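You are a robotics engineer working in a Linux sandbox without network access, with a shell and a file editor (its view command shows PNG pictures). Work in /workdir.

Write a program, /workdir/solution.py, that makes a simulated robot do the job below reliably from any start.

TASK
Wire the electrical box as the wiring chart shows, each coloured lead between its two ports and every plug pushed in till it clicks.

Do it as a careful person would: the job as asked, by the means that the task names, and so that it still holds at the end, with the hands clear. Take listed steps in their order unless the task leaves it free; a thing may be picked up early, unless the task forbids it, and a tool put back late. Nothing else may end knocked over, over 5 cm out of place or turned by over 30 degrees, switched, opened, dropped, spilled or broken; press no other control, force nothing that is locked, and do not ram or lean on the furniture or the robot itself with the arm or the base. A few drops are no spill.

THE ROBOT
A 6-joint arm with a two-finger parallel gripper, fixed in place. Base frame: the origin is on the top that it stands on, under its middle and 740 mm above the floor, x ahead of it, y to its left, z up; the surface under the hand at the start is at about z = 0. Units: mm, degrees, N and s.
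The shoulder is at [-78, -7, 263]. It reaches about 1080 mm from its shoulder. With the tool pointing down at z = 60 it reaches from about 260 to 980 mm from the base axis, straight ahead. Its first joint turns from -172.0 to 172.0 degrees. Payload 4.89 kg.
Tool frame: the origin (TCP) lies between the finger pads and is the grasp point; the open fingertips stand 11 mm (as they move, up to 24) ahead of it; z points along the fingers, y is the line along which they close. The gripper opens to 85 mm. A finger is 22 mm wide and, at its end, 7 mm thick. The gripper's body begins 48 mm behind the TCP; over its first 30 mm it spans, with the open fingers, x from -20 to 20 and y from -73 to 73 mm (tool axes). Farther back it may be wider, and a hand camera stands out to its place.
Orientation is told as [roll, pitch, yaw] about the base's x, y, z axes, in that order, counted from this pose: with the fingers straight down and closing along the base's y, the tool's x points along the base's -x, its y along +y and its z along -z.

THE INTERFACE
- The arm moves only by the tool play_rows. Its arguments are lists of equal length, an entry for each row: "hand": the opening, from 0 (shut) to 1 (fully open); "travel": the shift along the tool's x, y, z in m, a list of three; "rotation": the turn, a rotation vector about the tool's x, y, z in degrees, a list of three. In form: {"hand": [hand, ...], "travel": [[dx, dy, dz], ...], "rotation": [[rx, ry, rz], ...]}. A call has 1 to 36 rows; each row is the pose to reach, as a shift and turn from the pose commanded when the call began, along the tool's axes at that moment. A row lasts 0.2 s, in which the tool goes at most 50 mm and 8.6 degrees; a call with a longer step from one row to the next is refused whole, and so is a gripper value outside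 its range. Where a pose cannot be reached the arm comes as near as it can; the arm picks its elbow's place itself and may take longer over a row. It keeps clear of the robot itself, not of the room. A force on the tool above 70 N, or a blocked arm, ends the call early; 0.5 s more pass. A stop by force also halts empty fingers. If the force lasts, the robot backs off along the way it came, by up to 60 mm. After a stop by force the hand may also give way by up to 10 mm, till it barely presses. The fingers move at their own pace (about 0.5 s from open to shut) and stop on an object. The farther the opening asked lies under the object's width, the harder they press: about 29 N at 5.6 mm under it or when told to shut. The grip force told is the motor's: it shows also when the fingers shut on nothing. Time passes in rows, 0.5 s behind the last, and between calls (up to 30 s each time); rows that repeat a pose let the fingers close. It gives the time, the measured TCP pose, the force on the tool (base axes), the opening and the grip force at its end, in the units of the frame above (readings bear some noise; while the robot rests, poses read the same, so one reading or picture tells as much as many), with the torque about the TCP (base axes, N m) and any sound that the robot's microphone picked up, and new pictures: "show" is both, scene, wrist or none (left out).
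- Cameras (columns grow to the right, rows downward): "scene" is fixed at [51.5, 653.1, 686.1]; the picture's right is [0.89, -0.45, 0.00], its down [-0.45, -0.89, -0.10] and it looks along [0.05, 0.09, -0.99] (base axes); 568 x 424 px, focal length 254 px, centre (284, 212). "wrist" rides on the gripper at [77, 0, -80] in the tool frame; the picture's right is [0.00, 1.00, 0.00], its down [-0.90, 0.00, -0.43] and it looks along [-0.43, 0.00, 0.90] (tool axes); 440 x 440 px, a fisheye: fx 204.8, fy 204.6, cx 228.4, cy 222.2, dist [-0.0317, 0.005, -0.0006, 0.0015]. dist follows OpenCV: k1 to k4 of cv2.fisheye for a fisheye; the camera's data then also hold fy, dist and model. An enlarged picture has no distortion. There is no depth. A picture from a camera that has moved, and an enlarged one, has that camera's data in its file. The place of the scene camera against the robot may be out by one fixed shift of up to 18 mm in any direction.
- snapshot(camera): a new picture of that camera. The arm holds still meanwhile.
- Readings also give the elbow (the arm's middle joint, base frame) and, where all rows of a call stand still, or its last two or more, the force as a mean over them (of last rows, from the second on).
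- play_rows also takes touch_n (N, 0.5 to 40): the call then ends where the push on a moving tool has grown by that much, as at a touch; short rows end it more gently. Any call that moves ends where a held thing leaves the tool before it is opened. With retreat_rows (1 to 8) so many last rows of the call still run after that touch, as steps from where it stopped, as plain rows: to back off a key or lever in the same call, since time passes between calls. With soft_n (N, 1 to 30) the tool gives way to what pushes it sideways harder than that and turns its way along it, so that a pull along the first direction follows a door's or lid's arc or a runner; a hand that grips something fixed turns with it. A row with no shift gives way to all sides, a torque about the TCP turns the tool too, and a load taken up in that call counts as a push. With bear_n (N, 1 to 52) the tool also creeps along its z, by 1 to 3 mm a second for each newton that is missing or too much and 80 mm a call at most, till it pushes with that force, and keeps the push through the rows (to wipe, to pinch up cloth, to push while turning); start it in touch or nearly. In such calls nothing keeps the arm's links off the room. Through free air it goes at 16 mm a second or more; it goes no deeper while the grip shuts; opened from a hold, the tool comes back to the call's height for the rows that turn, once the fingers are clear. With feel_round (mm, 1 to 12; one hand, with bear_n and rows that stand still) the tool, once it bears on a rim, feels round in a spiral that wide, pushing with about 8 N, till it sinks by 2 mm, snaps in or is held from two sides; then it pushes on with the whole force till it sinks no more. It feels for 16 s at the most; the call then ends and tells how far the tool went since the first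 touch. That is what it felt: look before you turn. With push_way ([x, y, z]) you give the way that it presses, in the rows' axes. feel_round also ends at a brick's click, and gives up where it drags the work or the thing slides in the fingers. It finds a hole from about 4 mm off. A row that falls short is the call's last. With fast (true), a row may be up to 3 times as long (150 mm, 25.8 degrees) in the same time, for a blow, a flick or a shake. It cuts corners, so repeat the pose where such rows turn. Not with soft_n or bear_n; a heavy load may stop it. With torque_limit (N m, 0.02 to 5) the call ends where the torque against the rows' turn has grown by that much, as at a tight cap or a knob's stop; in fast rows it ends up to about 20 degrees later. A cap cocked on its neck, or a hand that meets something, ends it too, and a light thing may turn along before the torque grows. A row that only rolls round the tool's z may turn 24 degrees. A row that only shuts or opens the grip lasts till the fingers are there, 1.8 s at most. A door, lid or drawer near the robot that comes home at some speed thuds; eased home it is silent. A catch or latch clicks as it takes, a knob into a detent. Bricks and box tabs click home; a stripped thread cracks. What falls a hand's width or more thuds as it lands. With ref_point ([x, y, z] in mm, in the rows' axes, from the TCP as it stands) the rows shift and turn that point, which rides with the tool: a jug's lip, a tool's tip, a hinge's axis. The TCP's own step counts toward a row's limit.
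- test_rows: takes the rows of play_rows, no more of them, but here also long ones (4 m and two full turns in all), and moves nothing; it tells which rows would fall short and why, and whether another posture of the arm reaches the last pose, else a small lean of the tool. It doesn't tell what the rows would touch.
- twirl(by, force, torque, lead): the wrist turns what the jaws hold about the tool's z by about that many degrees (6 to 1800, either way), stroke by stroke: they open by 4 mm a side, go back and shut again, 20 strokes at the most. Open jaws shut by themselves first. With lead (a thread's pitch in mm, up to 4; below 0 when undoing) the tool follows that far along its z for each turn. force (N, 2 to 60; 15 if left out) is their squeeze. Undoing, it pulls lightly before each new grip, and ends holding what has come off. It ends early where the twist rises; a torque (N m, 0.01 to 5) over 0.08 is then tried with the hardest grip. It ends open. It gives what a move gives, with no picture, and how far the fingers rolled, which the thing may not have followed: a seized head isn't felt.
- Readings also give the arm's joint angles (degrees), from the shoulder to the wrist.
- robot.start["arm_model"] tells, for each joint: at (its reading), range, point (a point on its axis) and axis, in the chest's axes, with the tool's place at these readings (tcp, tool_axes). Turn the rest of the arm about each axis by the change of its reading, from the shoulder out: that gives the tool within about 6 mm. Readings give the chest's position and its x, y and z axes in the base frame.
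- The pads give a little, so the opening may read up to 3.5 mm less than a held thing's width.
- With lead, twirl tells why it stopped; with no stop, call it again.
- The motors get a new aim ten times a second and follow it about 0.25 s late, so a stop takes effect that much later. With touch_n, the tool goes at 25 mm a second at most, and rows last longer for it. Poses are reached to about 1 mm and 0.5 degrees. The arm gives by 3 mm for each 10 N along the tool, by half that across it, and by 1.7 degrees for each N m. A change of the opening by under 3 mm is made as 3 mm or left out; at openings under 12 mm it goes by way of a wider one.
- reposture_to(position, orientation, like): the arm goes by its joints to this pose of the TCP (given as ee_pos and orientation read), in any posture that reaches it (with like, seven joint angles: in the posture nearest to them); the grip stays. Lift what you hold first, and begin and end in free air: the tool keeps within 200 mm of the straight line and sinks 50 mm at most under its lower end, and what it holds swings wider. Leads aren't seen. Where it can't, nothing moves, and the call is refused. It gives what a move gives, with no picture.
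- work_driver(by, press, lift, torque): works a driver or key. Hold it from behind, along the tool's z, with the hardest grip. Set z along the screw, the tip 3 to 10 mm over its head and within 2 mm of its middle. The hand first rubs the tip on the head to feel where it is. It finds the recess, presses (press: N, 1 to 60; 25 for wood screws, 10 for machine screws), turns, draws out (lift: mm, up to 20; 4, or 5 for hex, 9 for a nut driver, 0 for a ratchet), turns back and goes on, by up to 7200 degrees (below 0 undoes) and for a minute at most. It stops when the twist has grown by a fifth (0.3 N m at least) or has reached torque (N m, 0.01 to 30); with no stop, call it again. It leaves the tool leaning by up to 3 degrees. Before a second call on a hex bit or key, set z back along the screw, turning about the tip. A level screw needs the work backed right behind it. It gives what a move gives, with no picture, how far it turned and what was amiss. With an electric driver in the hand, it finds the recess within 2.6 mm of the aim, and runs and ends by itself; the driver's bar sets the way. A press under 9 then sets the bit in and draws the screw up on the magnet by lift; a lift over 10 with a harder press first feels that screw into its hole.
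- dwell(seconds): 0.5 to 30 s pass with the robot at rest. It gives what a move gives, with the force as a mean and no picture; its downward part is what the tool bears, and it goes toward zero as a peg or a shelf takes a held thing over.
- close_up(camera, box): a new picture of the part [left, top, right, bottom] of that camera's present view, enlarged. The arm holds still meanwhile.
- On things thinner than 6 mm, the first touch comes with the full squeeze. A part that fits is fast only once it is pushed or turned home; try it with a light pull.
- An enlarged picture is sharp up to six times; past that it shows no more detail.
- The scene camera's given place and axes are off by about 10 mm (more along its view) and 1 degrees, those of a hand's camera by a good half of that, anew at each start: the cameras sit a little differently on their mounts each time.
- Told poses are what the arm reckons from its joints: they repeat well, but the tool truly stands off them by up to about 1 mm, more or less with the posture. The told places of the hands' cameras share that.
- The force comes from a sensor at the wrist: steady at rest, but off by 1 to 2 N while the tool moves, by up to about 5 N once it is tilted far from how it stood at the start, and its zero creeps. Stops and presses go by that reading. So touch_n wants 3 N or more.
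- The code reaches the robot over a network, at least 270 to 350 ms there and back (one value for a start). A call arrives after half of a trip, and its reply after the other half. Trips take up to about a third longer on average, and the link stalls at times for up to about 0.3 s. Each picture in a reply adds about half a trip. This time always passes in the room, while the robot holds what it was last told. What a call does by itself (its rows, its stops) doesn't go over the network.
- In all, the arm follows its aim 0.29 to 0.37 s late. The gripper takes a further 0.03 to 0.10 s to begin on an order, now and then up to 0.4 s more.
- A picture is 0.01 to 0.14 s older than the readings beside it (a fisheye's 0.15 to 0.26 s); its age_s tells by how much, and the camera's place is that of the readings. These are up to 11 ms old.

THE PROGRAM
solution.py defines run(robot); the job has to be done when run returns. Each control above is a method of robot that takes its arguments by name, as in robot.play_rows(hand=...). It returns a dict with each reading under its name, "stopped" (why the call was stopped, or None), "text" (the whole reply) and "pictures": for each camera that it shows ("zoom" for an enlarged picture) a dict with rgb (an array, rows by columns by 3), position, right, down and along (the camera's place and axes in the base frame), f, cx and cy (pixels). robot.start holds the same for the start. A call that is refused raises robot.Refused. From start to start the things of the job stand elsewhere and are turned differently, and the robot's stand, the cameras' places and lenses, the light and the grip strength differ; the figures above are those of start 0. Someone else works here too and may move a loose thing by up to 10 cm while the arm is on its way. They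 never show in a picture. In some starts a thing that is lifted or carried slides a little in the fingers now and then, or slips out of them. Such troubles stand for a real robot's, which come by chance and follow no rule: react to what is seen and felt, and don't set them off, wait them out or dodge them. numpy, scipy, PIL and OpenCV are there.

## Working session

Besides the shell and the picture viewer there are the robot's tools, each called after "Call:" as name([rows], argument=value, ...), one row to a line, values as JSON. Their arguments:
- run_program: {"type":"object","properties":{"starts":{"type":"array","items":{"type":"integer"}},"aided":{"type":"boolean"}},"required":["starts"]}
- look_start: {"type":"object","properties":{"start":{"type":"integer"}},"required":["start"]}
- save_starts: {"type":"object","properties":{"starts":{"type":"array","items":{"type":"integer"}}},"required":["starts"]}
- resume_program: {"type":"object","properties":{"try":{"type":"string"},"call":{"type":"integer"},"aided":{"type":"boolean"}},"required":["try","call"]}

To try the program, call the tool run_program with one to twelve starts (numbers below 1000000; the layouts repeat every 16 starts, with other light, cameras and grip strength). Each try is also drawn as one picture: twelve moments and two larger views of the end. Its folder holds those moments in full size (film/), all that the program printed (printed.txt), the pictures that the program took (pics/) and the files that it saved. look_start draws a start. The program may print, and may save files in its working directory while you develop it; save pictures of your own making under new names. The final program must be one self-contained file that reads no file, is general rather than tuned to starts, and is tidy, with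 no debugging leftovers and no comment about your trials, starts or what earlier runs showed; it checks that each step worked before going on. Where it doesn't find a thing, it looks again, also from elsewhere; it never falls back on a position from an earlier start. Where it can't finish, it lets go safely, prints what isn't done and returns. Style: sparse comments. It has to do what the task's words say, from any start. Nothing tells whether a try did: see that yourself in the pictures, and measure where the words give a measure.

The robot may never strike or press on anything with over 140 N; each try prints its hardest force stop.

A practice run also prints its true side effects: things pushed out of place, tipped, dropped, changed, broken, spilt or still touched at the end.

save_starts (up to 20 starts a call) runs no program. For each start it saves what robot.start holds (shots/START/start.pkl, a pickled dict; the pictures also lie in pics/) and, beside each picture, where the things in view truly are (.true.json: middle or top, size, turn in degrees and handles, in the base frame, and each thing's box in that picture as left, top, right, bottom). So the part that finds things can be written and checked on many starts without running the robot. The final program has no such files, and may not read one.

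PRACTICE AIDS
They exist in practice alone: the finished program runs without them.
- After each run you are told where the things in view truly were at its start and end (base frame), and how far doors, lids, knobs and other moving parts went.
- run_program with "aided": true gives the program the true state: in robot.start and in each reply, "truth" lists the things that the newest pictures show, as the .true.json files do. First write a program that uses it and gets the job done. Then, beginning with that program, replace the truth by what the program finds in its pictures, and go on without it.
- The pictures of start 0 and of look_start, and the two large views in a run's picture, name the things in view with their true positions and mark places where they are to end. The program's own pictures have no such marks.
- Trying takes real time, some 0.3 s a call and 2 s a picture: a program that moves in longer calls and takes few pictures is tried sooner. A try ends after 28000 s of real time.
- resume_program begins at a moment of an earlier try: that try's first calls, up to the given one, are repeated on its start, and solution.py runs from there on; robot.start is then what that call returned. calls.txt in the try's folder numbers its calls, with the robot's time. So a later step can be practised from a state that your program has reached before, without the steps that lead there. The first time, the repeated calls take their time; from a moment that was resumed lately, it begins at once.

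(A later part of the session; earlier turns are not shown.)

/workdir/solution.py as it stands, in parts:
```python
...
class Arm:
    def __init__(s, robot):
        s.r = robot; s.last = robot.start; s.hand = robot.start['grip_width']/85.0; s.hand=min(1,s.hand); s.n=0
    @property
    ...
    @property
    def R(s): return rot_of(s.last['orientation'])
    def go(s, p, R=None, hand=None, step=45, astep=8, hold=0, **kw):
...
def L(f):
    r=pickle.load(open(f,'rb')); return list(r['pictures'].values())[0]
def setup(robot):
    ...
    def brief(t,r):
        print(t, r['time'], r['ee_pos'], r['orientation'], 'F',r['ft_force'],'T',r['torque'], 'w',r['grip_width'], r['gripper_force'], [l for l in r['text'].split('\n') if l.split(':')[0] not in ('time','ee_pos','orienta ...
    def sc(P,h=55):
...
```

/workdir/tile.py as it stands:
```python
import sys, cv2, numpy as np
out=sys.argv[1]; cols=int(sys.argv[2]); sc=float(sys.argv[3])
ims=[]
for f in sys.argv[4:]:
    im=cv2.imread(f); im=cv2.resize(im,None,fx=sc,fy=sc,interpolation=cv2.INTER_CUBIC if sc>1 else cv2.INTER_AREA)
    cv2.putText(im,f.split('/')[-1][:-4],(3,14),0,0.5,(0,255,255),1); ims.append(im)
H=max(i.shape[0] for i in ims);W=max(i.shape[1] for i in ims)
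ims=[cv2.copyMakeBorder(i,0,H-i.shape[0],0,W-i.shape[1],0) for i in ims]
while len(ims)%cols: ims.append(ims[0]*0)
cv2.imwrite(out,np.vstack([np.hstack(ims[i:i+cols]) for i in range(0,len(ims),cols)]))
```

View /workdir/v/t.png

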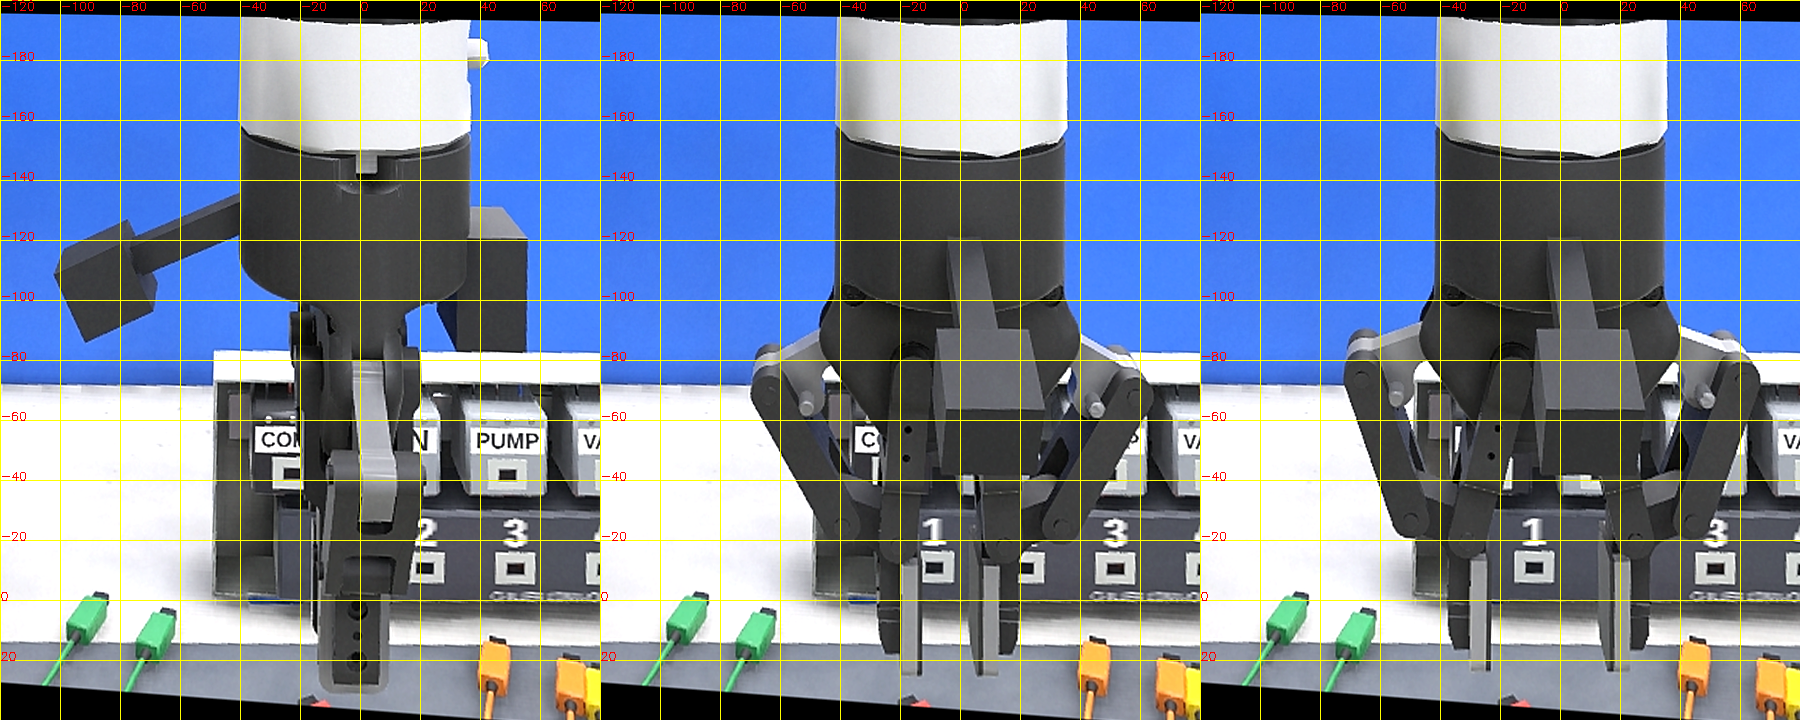

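```bash
mkdir -p /workdir/src && cd /workdir && cat > src/a_base.py <<'E'
"""Wires the electrical box: reads the chart, then plugs each lead into its two ports.

Work is done in a bench frame: origin on the table under the middle of the port face,
x into the box, y to the left, z up. A pose is (x, y, z, heading, tilt, roll), in mm and degrees.
"""
import itertools
import math

import cv2
import numpy as np
from scipy.optimize import least_squares, linear_sum_assignment
from scipy.spatial.transform import Rotation as Rot

COLOURS = ("red", "orange", "yellow", "green", "blue", "white")
HUES = np.array([359.0, 25.0, 52.0, 135.0, 216.0])
PORT_NAMES = ("1", "2", "3", "4", "5", "6", "COMP", "FAN", "PUMP", "VALVE", "FLOW", "ALARM")
PORTS = np.array([[0.0, pitch * (2.5 - i), z] for pitch, z in ((64, 40), (76, 106)) for i in range(6)])
MAT_HALF = (145.0, 420.0)
MAT_MIDDLE = -165.0
TABLE_EDGE = -340.0
BODY = np.array([16.0, 9.0, 7.0])
NOSE = np.array([5.5, 5.7, 3.7])
CONE = np.array([3.5, 2.7, 2.7])
FINGER_TIP = 23.5
FINGER_HALF = 11.0
FULL_OPEN = 85.0
TILT = 35.0
DOWN = np.diag([-1.0, 1.0, -1.0])
UP = np.array([0.0, 0.0, 1.0])


class Trouble(Exception):
    """A step did not work; the caller looks again and decides anew."""


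def unit(v):
    return v / np.linalg.norm(v, axis=-1, keepdims=True)


def wrap(angle):
    return (angle + 180.0) % 360.0 - 180.0


def ahead(heading):
    return np.array([math.cos(math.radians(heading)), math.sin(math.radians(heading)), 0.0])


def turn(angles):
    """Axes (forward, left, up) for rows of (heading, tilt, roll); tilt lifts the front."""
    a = np.asarray(angles, float)
    return Rot.from_euler("ZXY", np.stack([a[..., 0], a[..., 2], -a[..., 1]], -1), degrees=True).as_matrix()


def angles_of(axes):
    heading, roll, dip = Rot.from_matrix(axes).as_euler("ZXY", degrees=True)
    return np.array([heading, -dip, roll])


def tool_axes(pose):
    return turn(np.asarray(pose, float)[..., 3:]) @ DOWN


def pose_at(point, heading=0.0, tilt=0.0, roll=0.0):
    return np.array([*point, heading, tilt, roll], float)


def shifted(pose, by):
    return np.concatenate([pose[:3] + by, pose[3:]])


def grid(origin, along_u, along_v, width, height):
    u, v = np.meshgrid(np.arange(width), np.arange(height))
    return np.asarray(origin, float) + u[..., None] * np.asarray(along_u) + v[..., None] * np.asarray(along_v)


def pixels(image, uv):
    """Bilinear values of an image at any array of pixel positions."""
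    flat = np.ascontiguousarray(uv, np.float32).reshape(-1, 2)
    padded = np.concatenate([flat, np.zeros((-len(flat) % 512, 2), np.float32)]).reshape(-1, 512, 2)
    out = cv2.remap(image, padded, None, cv2.INTER_LINEAR, borderMode=cv2.BORDER_REPLICATE)
    return out.reshape(-1, *image.shape[2:])[:len(flat)].reshape(*uv.shape[:-1], *image.shape[2:])


class Frame:
    """Where the bench lies in the robot's base frame."""

    def __init__(self, x=0.0, y=0.0, z=0.0, heading=0.0):
        self.values = np.array([x, y, z, heading], float)
        self.origin = self.values[:3]
        self.axes = turn([heading, 0, 0])


class View:
    """A picture with its camera, in a given frame and with a correction of the camera's mount."""

    def __init__(self, picture, frame, mount=None):
        self.picture = picture
        self.rgb = picture.get("rgb")
        axes = np.stack([picture["right"], picture["down"], picture["along"]], 1).astype(float)
        place = np.array(picture["position"], float)
        if mount is not None:
            place = place + axes @ mount[:3]
            axes = axes @ Rot.from_rotvec(mount[3:], degrees=True).as_matrix()
        self.place = frame.axes.T @ (place - frame.origin)
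        self.axes = frame.axes.T @ axes
        self.focal = np.array([picture["f"], picture.get("fy", picture["f"])], float)
        self.centre = np.array([picture["cx"], picture["cy"]], float)
        self.dist = picture["dist"] if picture.get("model") == "fisheye" else None

    def project(self, points):
        p = (np.asarray(points, float) - self.place) @ self.axes
        if self.dist is None:
            return self.centre + self.focal * p[..., :2] / np.maximum(p[..., 2:], 1.0)
        radius = np.linalg.norm(p[..., :2], axis=-1, keepdims=True) + 1e-9
        angle = np.arctan2(radius, p[..., 2:])
        bent = angle * np.polyval([*self.dist[::-1], 1.0], angle ** 2)
        return self.centre + self.focal * p[..., :2] * bent / radius

    def sees(self, points, margin=2.0):
        uv = self.project(points)
        size = np.array(self.rgb.shape[1::-1])
        seen = np.all((uv > margin) & (uv < size - 1 - margin), -1) & ((points - self.place) @ self.axes[:, 2] > 20)
        if self.dist is not None:
            seen &= np.linalg.norm(uv - self.centre, axis=-1) < 0.48 * size[0]
        return seen

    def sample(self, points, image=None):
        return pixels(self.rgb if image is None else image, self.project(points))
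E
cat > src/b_arm.py <<'E'


# ---------------------------------------------------------------- the arm

def hand_spheres(opening):
    """Rows of (x, y, z, radius) in tool axes that cover the hand behind the pads."""
    half = opening / 2
    rows = [(0, 0, -78, 24), (0, 0, -115, 40), (0, 0, -150, 40), (0, 0, -190, 42),
            (84, 0, -92, 24), (55, 0, -115, 10), (-43, 0, -98, 18), (-43, 0, -116, 18)]
    for side, x in itertools.product((-1, 1), (-8, 8)):
        rows += [(0.5 * x, side * (half + 7), -2, 8), (x, side * (half + 12), -20, 12),
                 (x, side * (half + 24), -27, 11), (x, side * (half / 2 + 39), -48, 12),
                 (x, side * (half / 4 + 55), -70, 13), (x, side * 28, -76, 14)]
    return np.array(rows, float)


def box_distance(points, low, high):
    return np.linalg.norm(np.maximum(np.maximum(np.asarray(low) - points, points - np.asarray(high)), 0), axis=-1)


class Arm:
    """Moves the tool along checked paths and takes pictures with the wrist camera."""

    def __init__(self, robot):
        self.robot = robot
        self.reading = robot.start
        self.frame = Frame()
        self.mount = np.zeros(6)
        self.opening = min(FULL_OPEN, robot.start["grip_width"])
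        self.aim = self.measured()
        self.heard = ""
        self.solids = []
        self.lens = {k: v for k, v in robot.start["pictures"]["wrist"].items() if k != "rgb"}
        self.size = robot.start["pictures"]["wrist"]["rgb"].shape[0]
        camera = View(self.lens, self.frame)
        self.camera_place = self.aim[1].T @ (camera.place - self.aim[0])
        self.camera_axes = self.aim[1].T @ camera.axes
        self._measure_links(robot.start)

    def _measure_links(self, start):
        model = start["arm_model"]
        base, shoulder, _, elbow, wrist1, wrist2, flange = np.array(model["point"]) + start["chest position"]
        side, tool = np.array(model["axis"][1]), np.array(model["axis"][6])
        wrist3 = flange - tool * ((flange - wrist2) @ tool)
        self.base = base
        self.upper = np.linalg.norm(np.cross(elbow - shoulder, side))
        self.fore = np.linalg.norm(np.cross(wrist1 - elbow, side))
        self.offsets = [(p - base) @ side for p in (shoulder, elbow, wrist3)]
        self.wrist = np.linalg.norm(wrist3 - wrist2)
        self.tool = np.linalg.norm(np.array(model["tcp"]) + start["chest position"] - wrist3)
        self.ranges = np.array(model["range"], float)

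    def measured(self):
        angles = Rot.from_euler("xyz", self.reading["orientation"], degrees=True)
        return np.array(self.reading["ee_pos"], float), angles.as_matrix() @ DOWN

    def to_base(self, poses):
        return np.asarray(poses)[..., :3] @ self.frame.axes.T + self.frame.origin, self.frame.axes @ tool_axes(poses)

    def to_bench(self, place, axes):
        return self.unwound(np.concatenate([self.frame.axes.T @ (place - self.frame.origin),
                                            angles_of(self.frame.axes.T @ axes @ DOWN)]))

    @property
    def pose(self):
        return self.to_bench(*self.measured())

    @property
    def width(self):
        return self.reading["grip_width"]

    @property
    def force(self):
        return self.frame.axes.T @ np.array(self.reading.get("mean force", self.reading["ft_force"]), float)

    def solve(self, poses):
        """Inverse kinematics in the start's posture: joint angles and spheres along the links."""
        place, axes = self.to_base(np.atleast_2d(poses))
        along = axes[:, :, 2]
        wrist3 = place - self.tool * along
        out = wrist3 - self.base
        swing = np.arctan2(out[:, 1], out[:, 0]) - np.arcsin(np.clip(self.offsets[2] / np.hypot(*out[:, :2].T), -1, 1))
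        radial = np.stack([np.cos(swing), np.sin(swing), 0 * swing], 1)
        side = np.cross(UP, radial)
        link = unit(np.cross(along, side))
        wrist2 = wrist3 - self.wrist * link
        reach, rise = np.sum((wrist2 - self.base) * radial, 1), wrist2[:, 2] - self.base[2]
        cosine = (reach ** 2 + rise ** 2 - self.upper ** 2 - self.fore ** 2) / (2 * self.upper * self.fore)
        bend = np.arccos(np.clip(cosine, -1, 1))
        lean = np.arctan2(reach, rise) - np.arctan2(self.fore * np.sin(bend), self.upper + self.fore * np.cos(bend))
        roll = np.arctan2(np.sum(along * np.cross(link, -axes[:, :, 0]), 1), np.sum(link * -axes[:, :, 0], 1))
        elbow = self.base + self.upper * (radial * np.sin(lean)[:, None] + UP * np.cos(lean)[:, None])
        wrist1 = wrist2 - side * (self.offsets[2] - self.offsets[1])
        centres = [wrist3, wrist3 - 15 * along, wrist2, wrist2 - 15 * link, wrist1, wrist1 - 15 * side,
                   (wrist1 + wrist2) / 2] + [wrist1 + t * (elbow - wrist1) for t in (0.15, 0.3, 0.45, 0.6)]
        centres = (np.stack(centres, 1) - self.frame.origin) @ self.frame.axes
        return np.degrees(np.stack([swing, lean, bend, roll], 1)), centres

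    def unwound(self, pose):
        """The same pose, with its heading counted so that the last joint stays within its range."""
        pose = np.array(pose, float)
        swing, _, _, roll = self.solve(pose)[0][0]
        straight = swing - roll - self.frame.values[3]
        pose[3] = straight + wrap(pose[3] - straight)
        return pose

    def clearance(self, poses, opening):
        """The least distance of hand and links from the solids, negative also where a joint runs out."""
        poses = np.atleast_2d(poses)
        joints, links = self.solve(poses)
        limits = self.ranges[[0, 1, 3, 6]] + [[3, -3], [3, -3], [12, -3], [3, -3]]
        if np.any(joints < limits[:, 0]) or np.any(joints > limits[:, 1]):
            return -100.0
        hand = hand_spheres(opening)
        centres = np.concatenate([poses[:, None, :3] + hand[:, :3] @ tool_axes(poses).transpose(0, 2, 1), links], 1)
        radii = np.concatenate([hand[:, 3], np.full(links.shape[1], 58.0)])
        gaps = [centres[..., 2] - radii] + [box_distance(centres, *solid) - radii for solid in self.solids]
        return float(np.min(gaps))

    def line(self, start, poses, step, swing=7.0):
        """Rows through the poses, eased at both ends."""
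        points = np.array([start] + [self.unwound(p) for p in poses])
        change = np.diff(points, axis=0)
        cost = np.maximum(np.linalg.norm(change[:, :3], axis=1) / step, np.linalg.norm(change[:, 3:], axis=1) / swing)
        knots = np.concatenate([[0], np.cumsum(cost + 1e-6)])
        count = math.ceil(knots[-1])
        pace = np.ones(count) if count < 3 else np.concatenate([[0.3, 0.7], np.ones(count - 2), [0.7, 0.3]])
        at = np.cumsum(pace) / pace.sum() * knots[-1]
        return np.stack([np.interp(at, knots, column) for column in points.T], 1)

    def _relative(self, rows, opening):
        place, axes = self.to_base(rows)
        return dict(hand=[float(np.clip(opening / FULL_OPEN, 0, 1))] * len(rows),
                    travel=((place - self.aim[0]) @ self.aim[1] / 1000).tolist(),
                    rotation=Rot.from_matrix(self.aim[1].T @ axes).as_rotvec(degrees=True).tolist())

    def path_clearance(self, poses, opening, start=None):
        return self.clearance(self.line(self.pose if start is None else start, poses, 15.0), opening)

    def reaches(self, poses):
        """Asks the robot whether it can follow the path without meeting itself."""
        rows = self.line(self.pose, poses, 1e4, 60.0)
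        corners = np.array([self.unwound(p) for p in poses])
        if np.abs(np.diff(np.concatenate([[self.pose[3]], corners[:, 3]]))).max() < 120:
            rows = corners
        try:
            return "fall short" not in self.robot.test_rows(**self._relative(rows[:36], self.opening))["text"]
        except self.robot.Refused:
            return False

    def _play(self, rows, **options):
        self.reading = self.robot.play_rows(**self._relative(rows, self.opening), **options)
        text = self.reading["text"]
        self.heard += " ".join(line for line in text.splitlines() if line.startswith("heard"))
        stopped = self.reading["stopped"] or ("out of reach" if "out of reach" in text else None)
        self.aim = self.measured() if stopped or "bear_n" in options else self.to_base(rows[-1])
        return stopped

    def follow(self, poses, step=45.0, swing=7.0, opening=None, rest=0, **options):
        """Goes through the poses; returns why it was stopped, or None."""
        if opening is not None:
            self.opening = opening
        rows = self.line(self.to_bench(*self.aim), poses, step, swing)
        rows = np.concatenate([rows, np.repeat(rows[-1:], rest, 0)])
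        while len(rows):
            count = int(np.sum(np.abs(rows[:36, 3] - rows[0, 3]).cumsum() >= 0))
            while abs(rows[count - 1, 3] - rows[0, 3]) > 140:
                count -= 1
            stopped = self._play(rows[:count], **options)
            if stopped:
                return stopped
            rows = rows[count:]
        return None

    def go(self, poses, **options):
        stopped = self.follow(poses, **options)
        if stopped:
            raise Trouble(stopped)

    def settle(self, pose, tolerance=0.35):
        """Takes out what is left between the tool and a pose that it has just been sent to."""
        for _ in range(2):
            error = self.pose - self.unwound(pose)
            if np.linalg.norm(error[:3]) < tolerance and np.abs(error[3:]).max() < 0.4:
                break
            self.aim = self.measured()
            self.go([pose], rest=2)

    def grip(self, opening):
        self.opening = opening
        self._play(np.repeat([self.to_bench(*self.aim)], 3, 0))

    def press(self, way, force, rows=5, **options):
        """Stands still and bears with the force along a way given in the bench frame."""
        way = self.aim[1].T @ self.frame.axes @ way
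        return self._play(np.repeat([self.to_bench(*self.aim)], rows, 0), bear_n=force, push_way=way.tolist(), **options)

    def camera(self, pose=None):
        """The wrist camera at a pose, without a picture."""
        place, axes = self.measured() if pose is None else self.to_base(pose)
        right, down, along = (axes @ self.camera_axes).T
        lens = dict(self.lens, position=place + axes @ self.camera_place, right=right, down=down, along=along)
        return View(lens, self.frame, self.mount)

    def snapshot(self):
        return View(self.robot.snapshot(camera="wrist")["pictures"]["wrist"], self.frame, self.mount)

    def look(self, points, margin=4.0):
        """An enlarged wrist picture that takes in the points."""
        uv = self.camera().project(points).reshape(-1, 2)
        low, high = uv.min(0), uv.max(0)
        half = float(np.clip((high - low).max() / 2 + margin, self.size / 12, self.size * 0.36))
        u, v = np.clip((low + high) / 2, half, self.size - half)
        reply = self.robot.close_up(camera="wrist", box=[int(u - half), int(v - half), int(u + half), int(v + half)])
        return View(reply["pictures"]["zoom"], self.frame, self.mount)

    def pose_of(self, view):
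        """The tool's pose when a wrist picture was taken."""
        told = View(view.picture, Frame())
        axes = told.axes @ self.camera_axes.T
        return self.to_bench(told.place - axes @ self.camera_place, axes)
E
cat > src/c_bench.py <<'E'


# ---------------------------------------------------------------- finding the bench and the ports

def mat_frames(pictures):
    """Likely bench frames, best first, from the dark mat on the table and the blue wall behind it."""
    cell, n = 6.0, 220
    points = grid([-n * cell, -n * cell, 0], [cell, 0, 0], [0, cell, 0], 2 * n + 1, 2 * n + 1)
    layers = []
    for picture, mount in pictures:
        view = View(picture, Frame(), mount)
        rgb, seen = view.sample(points).astype(np.float32) + 4, view.sees(points)
        grey = seen & (rgb.min(2) > 0.67 * rgb.max(2)) & (rgb.max(2) > 45)
        blue = seen & (rgb[..., 2] > 1.5 * rgb[..., 0])
        layers.append(np.dstack([np.log(rgb.mean(2)), grey, blue]).astype(np.float32))
    deep, wide = (int(round(half / cell)) for half in MAT_HALF)
    found = []
    for heading in np.arange(0, 180, 2.0):
        spin = cv2.getRotationMatrix2D((n, n), heading, 1)
        score, wall = 0, 0
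        for layer in layers:
            light, grey, blue = np.moveaxis(cv2.warpAffine(layer, spin, layer.shape[:2]), 2, 0)
            wall = wall + blue
            for axis, half, span, weight in ((1, deep, (3, 2 * wide), 1.0), (0, wide, (2 * deep, 3), 0.6)):
                rise = np.roll(light, -2, axis) - np.roll(light, 2, axis)
                rise *= (np.roll(grey, -2, axis) > 0.9) & (np.roll(grey, 2, axis) > 0.9)
                for side in (1, -1):
                    edge = cv2.boxFilter(np.clip((side * rise - 0.15) / 0.25, 0, 1), -1, span)
                    score = score + weight * np.roll(edge, -side * half, axis)
        v, u = np.unravel_index(np.argmax(score), score.shape)
        band = wall[max(v - wide, 0):v + wide]
        facing = heading if band[:, u + 85:u + 130].sum() >= band[:, max(u - 130, 0):max(u - 85, 0)].sum() else heading - 180
        found.append((score[v, u], turn([heading, 0, 0]) @ [(u - n) * cell, (v - n) * cell, 0], facing))
    _, middle, heading = max(found, key=lambda f: f[0])
    return [Frame(*(middle - MAT_MIDDLE * ahead(h)), wrap(h)) for h in (heading, heading + 180)]


def hole_response(view, middle, half_y, half_z, scale):
    """How much each place of the port face around a point looks like a dark hole in a light frame."""
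    y, z = np.meshgrid(np.arange(-10 * scale, 10 * scale + 1), np.arange(-8 * scale, 8 * scale + 1))
    hole = np.clip(6.2 * scale - abs(y) + 0.5, 0, 1) * np.clip(4.2 * scale - abs(z) + 0.5, 0, 1)
    pattern = cv2.GaussianBlur((1 - hole).astype(np.float32), (0, 0), 0.4 * scale)
    points = grid(middle + [0, -half_y - 10, -half_z - 8], [0, 1 / scale, 0], [0, 0, 1 / scale],
                  2 * (half_y + 10) * scale + 1, 2 * (half_z + 8) * scale + 1)
    face = view.sample(points, view.rgb.astype(np.float32).mean(2))
    response = cv2.matchTemplate(face, pattern, cv2.TM_CCOEFF_NORMED)
    inner = points[8 * scale:-8 * scale, 10 * scale:-10 * scale]
    return response * view.sees(inner, 6), inner


def first_ports(view):
    """Matches the holes in a wide picture to the pattern of ports: {port: pixel}."""
    response, points = hole_response(view, np.array([0, 0, 70.0]), 330, 110, 2)
    peaks = points[(response > 0.72) & (response == cv2.dilate(response, np.ones((21, 21))))][:80]
    holes, model = peaks[:, 1] + 1j * peaks[:, 2], PORTS[:, 1] + 1j * PORTS[:, 2]
    best, best_score = {}, 7.0
    for (a, b), (i, j) in itertools.product(itertools.permutations(holes, 2), ((0, 4), (1, 5), (1, 4), (7, 10))):
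        scale = (b - a) / (model[j] - model[i])
        if not 0.75 < abs(scale) < 1.3 or abs(np.angle(scale)) > 0.25:
            continue
        gaps = np.abs((a + scale * (model - model[i]))[:, None] - holes)
        score = np.sum(np.clip(1.3 - gaps.min(1) / 8, 0, 1))
        if score > best_score:
            best_score = score
            best = {k: view.project(peaks[gaps[k].argmin()]) for k in range(12) if gaps[k].min() < 8}
    return best


def port_pixels(view, reach):
    """The exact pixel of each port that shows within reach (mm) of where it is expected."""
    found = {}
    for k in np.flatnonzero(view.sees(PORTS, 10)):
        response, points = hole_response(view, PORTS[k], reach, reach, 4)
        v, u = np.unravel_index(np.argmax(response), response.shape)
        if response[v, u] > 0.88 and 0 < v < response.shape[0] - 1 and 0 < u < response.shape[1] - 1:
            fine = [0.5 * (a - c) / (a - 2 * b + c) for a, b, c in (response[v, u - 1:u + 2], response[v - 1:v + 2, u])]
            found[k] = view.project(points[v, u] + np.array([0, *fine]) / 4)
    return found


def adjust(sightings, frame, mount):
    """The bench frame and the camera's mount that best explain all sightings of the ports."""
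    def residuals(values):
        errors = [View(picture, Frame(*values[:4]), values[4:]).project(PORTS[list(found)]) - list(found.values())
                  for picture, found in sightings if found]
        return np.concatenate([np.concatenate(errors).ravel(), values[2:3] / 3, values[4:7] / 30, values[7:] / 2])
    fit = least_squares(residuals, np.concatenate([frame.values, mount]), loss="soft_l1", f_scale=0.5)
    return Frame(*fit.x[:4]), fit.x[4:], float(np.sqrt(np.mean(fit.fun ** 2)))


FURNITURE = (((0, -248, 0), (75, 248, 168)), ((75, -230, 0), (150, 230, 120)), ((345, -900, 0), (400, 900, 1000)),
             ((30, -720, 0), (320, -260, 90)), ((85, -720, 0), (320, -260, 190)), ((150, -720, 0), (320, -260, 290)))
CALIBRATION_POSES = ((-170, 0, 200, 0, 35, 0), (-110, 90, 140, 0, 45, 0), (-110, 50, 150, -35, 35, 0),
                     (-110, 0, 230, 0, 5, 0), (-110, -60, 150, 35, 35, 0), (-110, -90, 140, 0, 45, 0),
                     (-90, 0, 110, 0, 35, 0))


def find_box(arm):
    """Finds the box from afar, then looks at its ports from several sides to calibrate the camera."""
    pictures = [(picture, None) for picture in arm.robot.start["pictures"].values()]
    for attempt in range(3):
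        for frame in mat_frames(pictures):
            arm.frame = frame
            high = pose_at([-200, (0, 120, -120)[attempt], 350], 0, 10)
            if arm.follow([shifted(arm.pose, UP * max(0, 360 - arm.pose[2])), high], opening=FULL_OPEN, rest=1):
                continue
            view = arm.look(PORTS, 30)
            sightings = [(view.picture, first_ports(view))]
            if sightings[0][1]:
                arm.frame, arm.mount, _ = adjust(sightings, arm.frame, arm.mount)
                arm.solids = list(FURNITURE)
                if calibrate(arm, sightings):
                    return
            pictures = pictures[-2:] + [(arm.snapshot().picture, None)]
        pictures.append((arm.robot.snapshot(camera="scene")["pictures"]["scene"], None))
    raise Trouble("the box was not found")


def calibrate(arm, sightings):
    for pose in np.array(CALIBRATION_POSES, float):
        if arm.path_clearance([pose], FULL_OPEN) < 20 or arm.follow([pose], rest=2):
            continue
        view = arm.look(PORTS[np.abs(PORTS[:, 1] - pose[1] + pose[0] * math.tan(math.radians(pose[3]))) < 200 + 2 * (pose[2] - 200) * (pose[2] < 200) * 0.4], 10)
        sightings.append((view.picture, port_pixels(view, 12)))
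        arm.frame, arm.mount, _ = adjust(sightings, arm.frame, arm.mount)
    sightings = [(picture, port_pixels(View(picture, arm.frame, arm.mount), 3)) for picture, _ in sightings]
    if sum(len(found) >= 4 for _, found in sightings) < 4:
        return False
    arm.frame, arm.mount, error = adjust(sightings, arm.frame, arm.mount)
    print("CAL", arm.frame.values.round(2).tolist(), arm.mount.round(3).tolist(), round(error, 3), [len(f) for _, f in sightings])
    return error < 0.8
E
cat > src/x_collect.py <<'E'

import pickle
def run(robot):
    arm = Arm(robot)
    find_box(arm)
    out=dict(frame=arm.frame.values, mount=arm.mount, pics={}, truth={})
    def keep(name, view):
        out['pics'][name]=view.picture
    orig=robot.close_up
    def cu(**k):
        r=orig(**k); out['truth'][len(out['pics'])]=r.get('truth'); return r
    robot.close_up=cu
    for i,y in enumerate((270,0,-270)):
        p=pose_at([-105,y,240]); print(arm.path_clearance([p],85), arm.follow([p],rest=1))
        keep(f's{i}',arm.look(np.array([[x,y+d,0] for x in (-330,10) for d in (-190,190)])))
    for i,p in enumerate([pose_at([-150,-250,300],-30,45),pose_at([-150,-200,260],-35,55)]):
        print(arm.path_clearance([p],85), arm.follow([p],rest=1))
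        keep(f'chart{i}',arm.look(np.array([[70,-290,0],[70,-690,0],[250,-290,270],[230,-690,270]]),12))
    seen={}
    for t in out['truth'].values():
        for th in (t['things'] if isinstance(t,dict) else t or []):
            if 'plug' in th['name']: seen[(th['name'],tuple(th['centre']))]=th
    out['plugs']=list(seen.values())
    order=sorted(seen.values(),key=lambda th:(arm.frame.axes.T@(th['centre']-arm.frame.origin))[1])
    for j,th in enumerate(order):
        if 'white' not in th['name'] and j%2: continue
        c=arm.frame.axes.T@(th['centre']-arm.frame.origin); h=wrap(th['yaw']+90-arm.frame.values[3])
        for k,p in enumerate((pose_at(c-ahead(h)*40+UP*130,h,10),pose_at(c-ahead(h)*55+UP*75,h,35))):
            cl=arm.path_clearance([p],36); ok=arm.reaches([p])
            print(th['name'],c.round(),round(h),k,round(cl),ok)
            if cl>5 and ok and not arm.follow([p],opening=36,rest=2):
                keep(f'p{j}_{k}',arm.look(c+np.array([[x,y,0] for x in (-45,45) for y in (-45,45)])))
        arm.follow([shifted(arm.pose,UP*60)])
    pickle.dump(out,open('data.pkl','wb'))
E
cat src/a_base.py src/b_arm.py src/c_bench.py src/x_collect.py > solution.py
python3 - <<'E'
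import pickle,numpy as np
exec(open('/workdir/solution.py').read())
class R: pass
for i in (0,3,10):
    r=R(); r.start=pickle.load(open(f'/workdir/shots/{i}/start.pkl','rb')); a=Arm(r)
    print(a.base,a.upper,a.fore,a.offsets,a.wrist,a.tool, a.solve(a.pose)[0], r.start['joint angles'], a.pose)
    print([f.values for f in mat_frames([(p,None) for p in r.start['pictures'].values()])])
E
```

```text
[ 60.    0.  263.1] 425.03492555744094 391.9589300374114 [np.float64(137.95959000000002), np.float64(7.037239999999997), np.float64(133.99356792729378)] 100.02063836859338 241.99959285098623 [[92.7984922  17.7137336  83.54985524 92.69848809]] [92.8, 17.7, 0.0, 83.5, 101.3, 90.0, 92.7] [-1.03800000e+02  6.06900000e+02  3.49600000e+02  1.00000000e-01
 -6.21202086e-18  1.00000000e-01]
[array([225., 600.,   0.,   0.]), array([-105.,  600.,    0., -180.])]
[ 59.9   0.  263.1] 425.0824627128667 392.02838747018154 [np.float64(138.03544), np.float64(6.978819999999999), np.float64(134.0484787589774)] 99.98476879469243 242.023180324525 [[ -9.2921801   -9.3866402  118.14937071  -9.69216562]] [-9.3, -9.4, 0.0, 118.1, 108.6, 90.0, -9.7] [ 4.777e+02  6.740e+01  3.142e+02  4.000e-01 -1.000e-01  0.000e+00]
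[array([ 600., -219.,    0.,  -90.]), array([600., 111.,   0.,  90.])]
[ 60.    0.  263.1] 424.99875165683966 391.9995706793283 [np.float64(137.9796), np.float64(7.034849999999997), np.float64(134.0572042087286)] 100.0159002764078 242.0671857127904 [[-105.61679808    2.50399204   92.10888627 -105.71679808]] [-105.6, 2.5, 0.0, 92.1, 94.7, 90.0, -105.6] [ 5.200e+01 -5.266e+02  4.141e+02  1.000e-01 -0.000e+00  0.000e+00]
[array([ 327.1315182 , -584.91877197,    0.        , -136.        ]), array([ 564.51365231, -355.68150972,    0.        ,   44.        ])]
```

Call:
run_program(starts=[2,15], aided=true)

```text
start 2: the program ran to its end; ended at 86 s after 59 calls; force stops 0; side effects: none; picture: runs/010_start2/film.png
truly, at the start (base frame, mm): green lead middle [941.0, -114.0, 3.0]; green plug middle [997.0, -206.0, 7.0], turned -163.0 degrees; green plug middle [947.0, -221.0, 7.0], turned -163.0 degrees; red lead middle [839.0, -72.0, 3.0]; red plug middle [896.0, -162.0, 7.0], turned -162.0 degrees; red plug middle [847.0, -178.0, 7.0], turned -162.0 degrees; orange lead middle [745.0, -70.0, 3.0]; orange plug middle [791.0, -167.0, 7.0], turned -168.0 degrees; orange plug middle [740.0, -177.0, 7.0], turned -168.0 degrees; yellow lead middle [567.0, -74.0, 3.0]; yellow plug middle [593.0, -178.0, 7.0], turned 180.0 degrees; yellow plug middle [541.0, -178.0, 7.0], turned 180.0 degrees; blue lead middle [321.0, -71.0, 3.0]; blue plug middle [354.0, -173.0, 7.0], turned -176.0 degrees; blue plug middle [302.0, -177.0, 7.0], turned -176.0 degrees; white lead middle [233.0, -126.0, 3.0]
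truly, at the end (base frame, mm): green lead middle [941.0, -114.0, 3.0]; green plug middle [997.0, -206.0, 7.0], turned -163.0 degrees; green plug middle [947.0, -221.0, 7.0], turned -163.0 degrees; red lead middle [839.0, -72.0, 3.0]; red plug middle [896.0, -162.0, 7.0], turned -162.0 degrees; red plug middle [847.0, -178.0, 7.0], turned -162.0 degrees; orange lead middle [745.0, -70.0, 3.0]; orange plug middle [791.0, -167.0, 7.0], turned -168.0 degrees; orange plug middle [740.0, -177.0, 7.0], turned -168.0 degrees; yellow lead middle [567.0, -74.0, 3.0]; yellow plug middle [593.0, -178.0, 7.0], turned 180.0 degrees; yellow plug middle [541.0, -178.0, 7.0], turned 180.0 degrees; blue lead middle [321.0, -71.0, 3.0]; blue plug middle [354.0, -173.0, 7.0], turned -176.0 degrees; blue plug middle [302.0, -177.0, 7.0], turned -176.0 degrees; white lead middle [233.0, -126.0, 3.0]
CAL [599.34, -218.99, 0.7, -89.93] [-1.694, -1.318, 0.858, 0.363, 0.485, -0.354] 0.118 [12, 12, 8, 9, 10, 9, 8, 8]
79.87212554953622 None
117.20048826989563 None
117.2078026160635 None
119.28203841793288 None
145.81510609898464 None
blue plug [ -42. -297.    6.] 4 0 71 True
blue plug [ -42. -297.    6.] 4 1 -100 False
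yellow plug [-41. -58.   6.] 0 0 65 True
yellow plug [-41. -58.   6.] 0 1 67 True
orange plug [-42. 141.   6.] 12 0 58 True
orange plug [-42. 141.   6.] 12 1 60 True
red plug [-41. 248.   6.] 18 0 52 True
red plug [-41. 248.   6.] 18 1 54 True
green plug [  2. 348.   6.] 17 0 32 True
green plug [  2. 348.   6.] 17 1 36 True

start 15: the program ran to its end; ended at 81 s after 57 calls; force stops 0; side effects: none; picture: runs/010_start15/film.png
truly, at the start (base frame, mm): green lead middle [327.0, -223.0, 3.0]; green plug middle [245.0, -154.0, 7.0], turned 37.0 degrees; green plug middle [287.0, -123.0, 7.0], turned 37.0 degrees; red lead middle [424.0, -315.0, 3.0]; red plug middle [379.0, -218.0, 7.0], turned 11.0 degrees; red plug middle [430.0, -208.0, 7.0], turned 11.0 degrees; orange lead middle [545.0, -245.0, 3.0]; orange plug middle [488.0, -155.0, 7.0], turned 21.0 degrees; orange plug middle [536.0, -138.0, 7.0], turned 17.0 degrees; yellow lead middle [625.0, -282.0, 3.0]; yellow plug middle [615.0, -179.0, 7.0], turned -9.0 degrees; yellow plug middle [661.0, -180.0, 7.0], turned -11.0 degrees; blue lead middle [815.0, -279.0, 3.0]; blue plug middle [771.0, -180.0, 7.0], turned 13.0 degrees; blue plug middle [821.0, -172.0, 7.0], turned 10.0 degrees; white lead middle [945.0, -311.0, 3.0]
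truly, at the end (base frame, mm): green lead middle [327.0, -223.0, 3.0]; green plug middle [245.0, -154.0, 7.0], turned 37.0 degrees; green plug middle [287.0, -123.0, 7.0], turned 37.0 degrees; red lead middle [424.0, -315.0, 3.0]; red plug middle [379.0, -218.0, 7.0], turned 11.0 degrees; red plug middle [430.0, -208.0, 7.0], turned 11.0 degrees; orange lead middle [545.0, -245.0, 3.0]; orange plug middle [488.0, -155.0, 7.0], turned 21.0 degrees; orange plug middle [536.0, -138.0, 7.0], turned 17.0 degrees; yellow lead middle [625.0, -282.0, 3.0]; yellow plug middle [615.0, -179.0, 7.0], turned -9.0 degrees; yellow plug middle [661.0, -180.0, 7.0], turned -11.0 degrees; blue lead middle [815.0, -279.0, 3.0]; blue plug middle [771.0, -180.0, 7.0], turned 13.0 degrees; blue plug middle [821.0, -172.0, 7.0], turned 10.0 degrees; white lead middle [945.0, -311.0, 3.0]
CAL [599.95, -80.95, 0.48, 89.96] [2.095, -1.609, 5.92, 0.182, -0.363, -0.426] 0.108 [12, 12, 8, 9, 10, 9, 8, 8]
79.54975900136091 None
117.10425849609037 None
116.82634510341114 None
118.72734745686084 None
145.81510609898467 None
blue plug [ -91. -221.    7.] 10 0 109 True
blue plug [ -91. -221.    7.] 10 1 73 True
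yellow plug [-99. -61.   7.] -11 0 116 True
yellow plug [-99. -61.   7.] -11 1 73 True
orange plug [-57.  64.   7.] 17 0 69 True
orange plug [-57.  64.   7.] 17 1 71 True
red plug [-127.  170.    7.] 11 0 94 True
red plug [-127.  170.    7.] 11 1 73 True
green plug [-42. 313.   7.] 37 0 -100 False
green plug [-42. 313.   7.] 37 1 -100 False
```

```bash
cd /workdir && python3 tile.py v/t.png 4 1 $(ls runs/010_start2/pics/*.png | grep -v /000_ | tail -n +9 | head -8) $(ls runs/010_start15/pics/*.png | grep -v /000_ | tail -n +9 | head -8); cat runs/010_start2/calls.txt | head -30
```

```text
1 5.2 s play_rows
2 5.5 s close_up
3 8.4 s play_rows
4 8.7 s close_up
5 11.3 s play_rows
6 11.7 s close_up
7 14.9 s play_rows
8 15.2 s close_up
9 18.6 s play_rows
10 19.0 s close_up
11 22.4 s play_rows
12 22.7 s close_up
13 26.0 s play_rows
14 26.3 s close_up
15 28.9 s play_rows
16 29.3 s close_up
17 32.9 s play_rows
18 33.2 s close_up
19 36.4 s play_rows
20 36.7 s close_up
21 39.9 s play_rows
22 40.2 s close_up
23 43.6 s play_rows
24 43.9 s close_up
25 45.6 s play_rows
26 46.0 s close_up
27 46.5 s test_rows
28 50.0 s play_rows
29 50.4 s close_up
30 50.9 s test_rows
```

View /workdir/v/t.png

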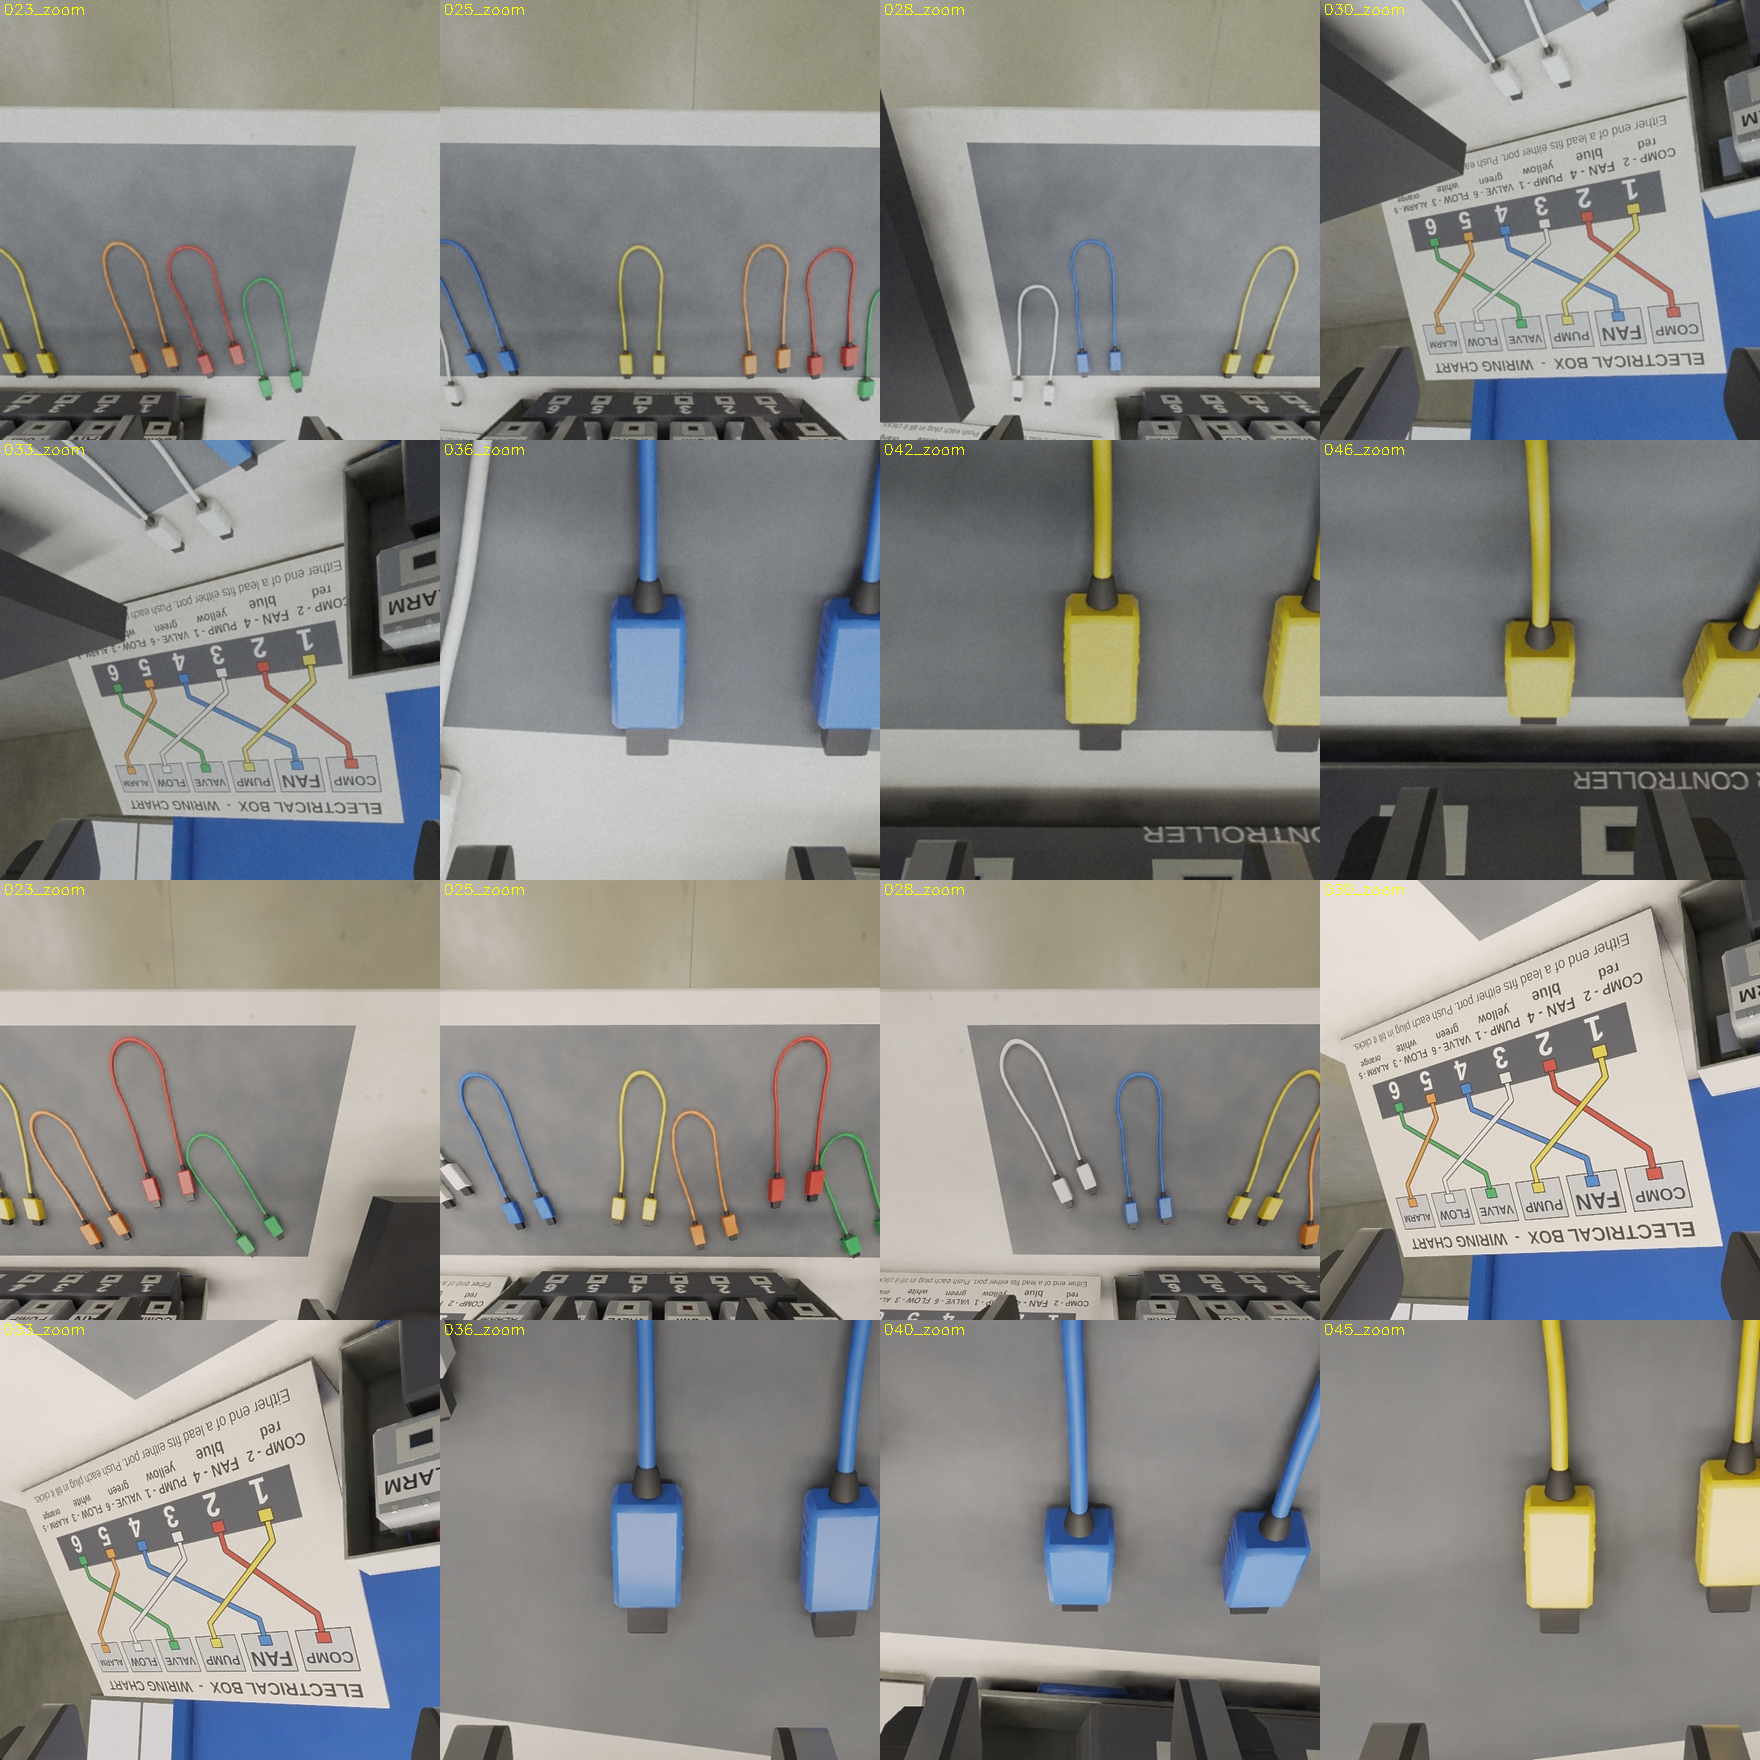

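```bash
cd /workdir && python3 - <<'E'
s=open('src/x_collect.py').read()
s=s.replace("""    out['plugs']=list(seen.values())
""","""            if th['name']=='white lead': wl=th
    cs=np.array(wl['corners']); ends=cs[np.argsort(-cs[:,2])[:2]]; d=ends.mean(0)-wl['centre']; d[2]=0; d=unit(d)
    for e in ends: seen[('w',tuple(e))]=dict(name='white plug',centre=list(e+d*27),yaw=math.degrees(math.atan2(d[1],d[0]))-90)
    out['plugs']=list(seen.values())
""").replace("and j%2:","and j%3!=1:").replace("arm.path_clearance([p],36); ok","arm.path_clearance([p],36); print(arm.solve(p)[0].round(),end=' '); ok")
s=s.replace("[pose_at([-150,-250,300],-30,45),pose_at([-150,-200,260],-35,55)]","[pose_at([-150,-250,300],-30,45)]")
open('src/x_collect.py','w').write(s)
E
cat src/a_base.py src/b_arm.py src/c_bench.py src/x_collect.py > solution.py
```

```text
(no output)
```

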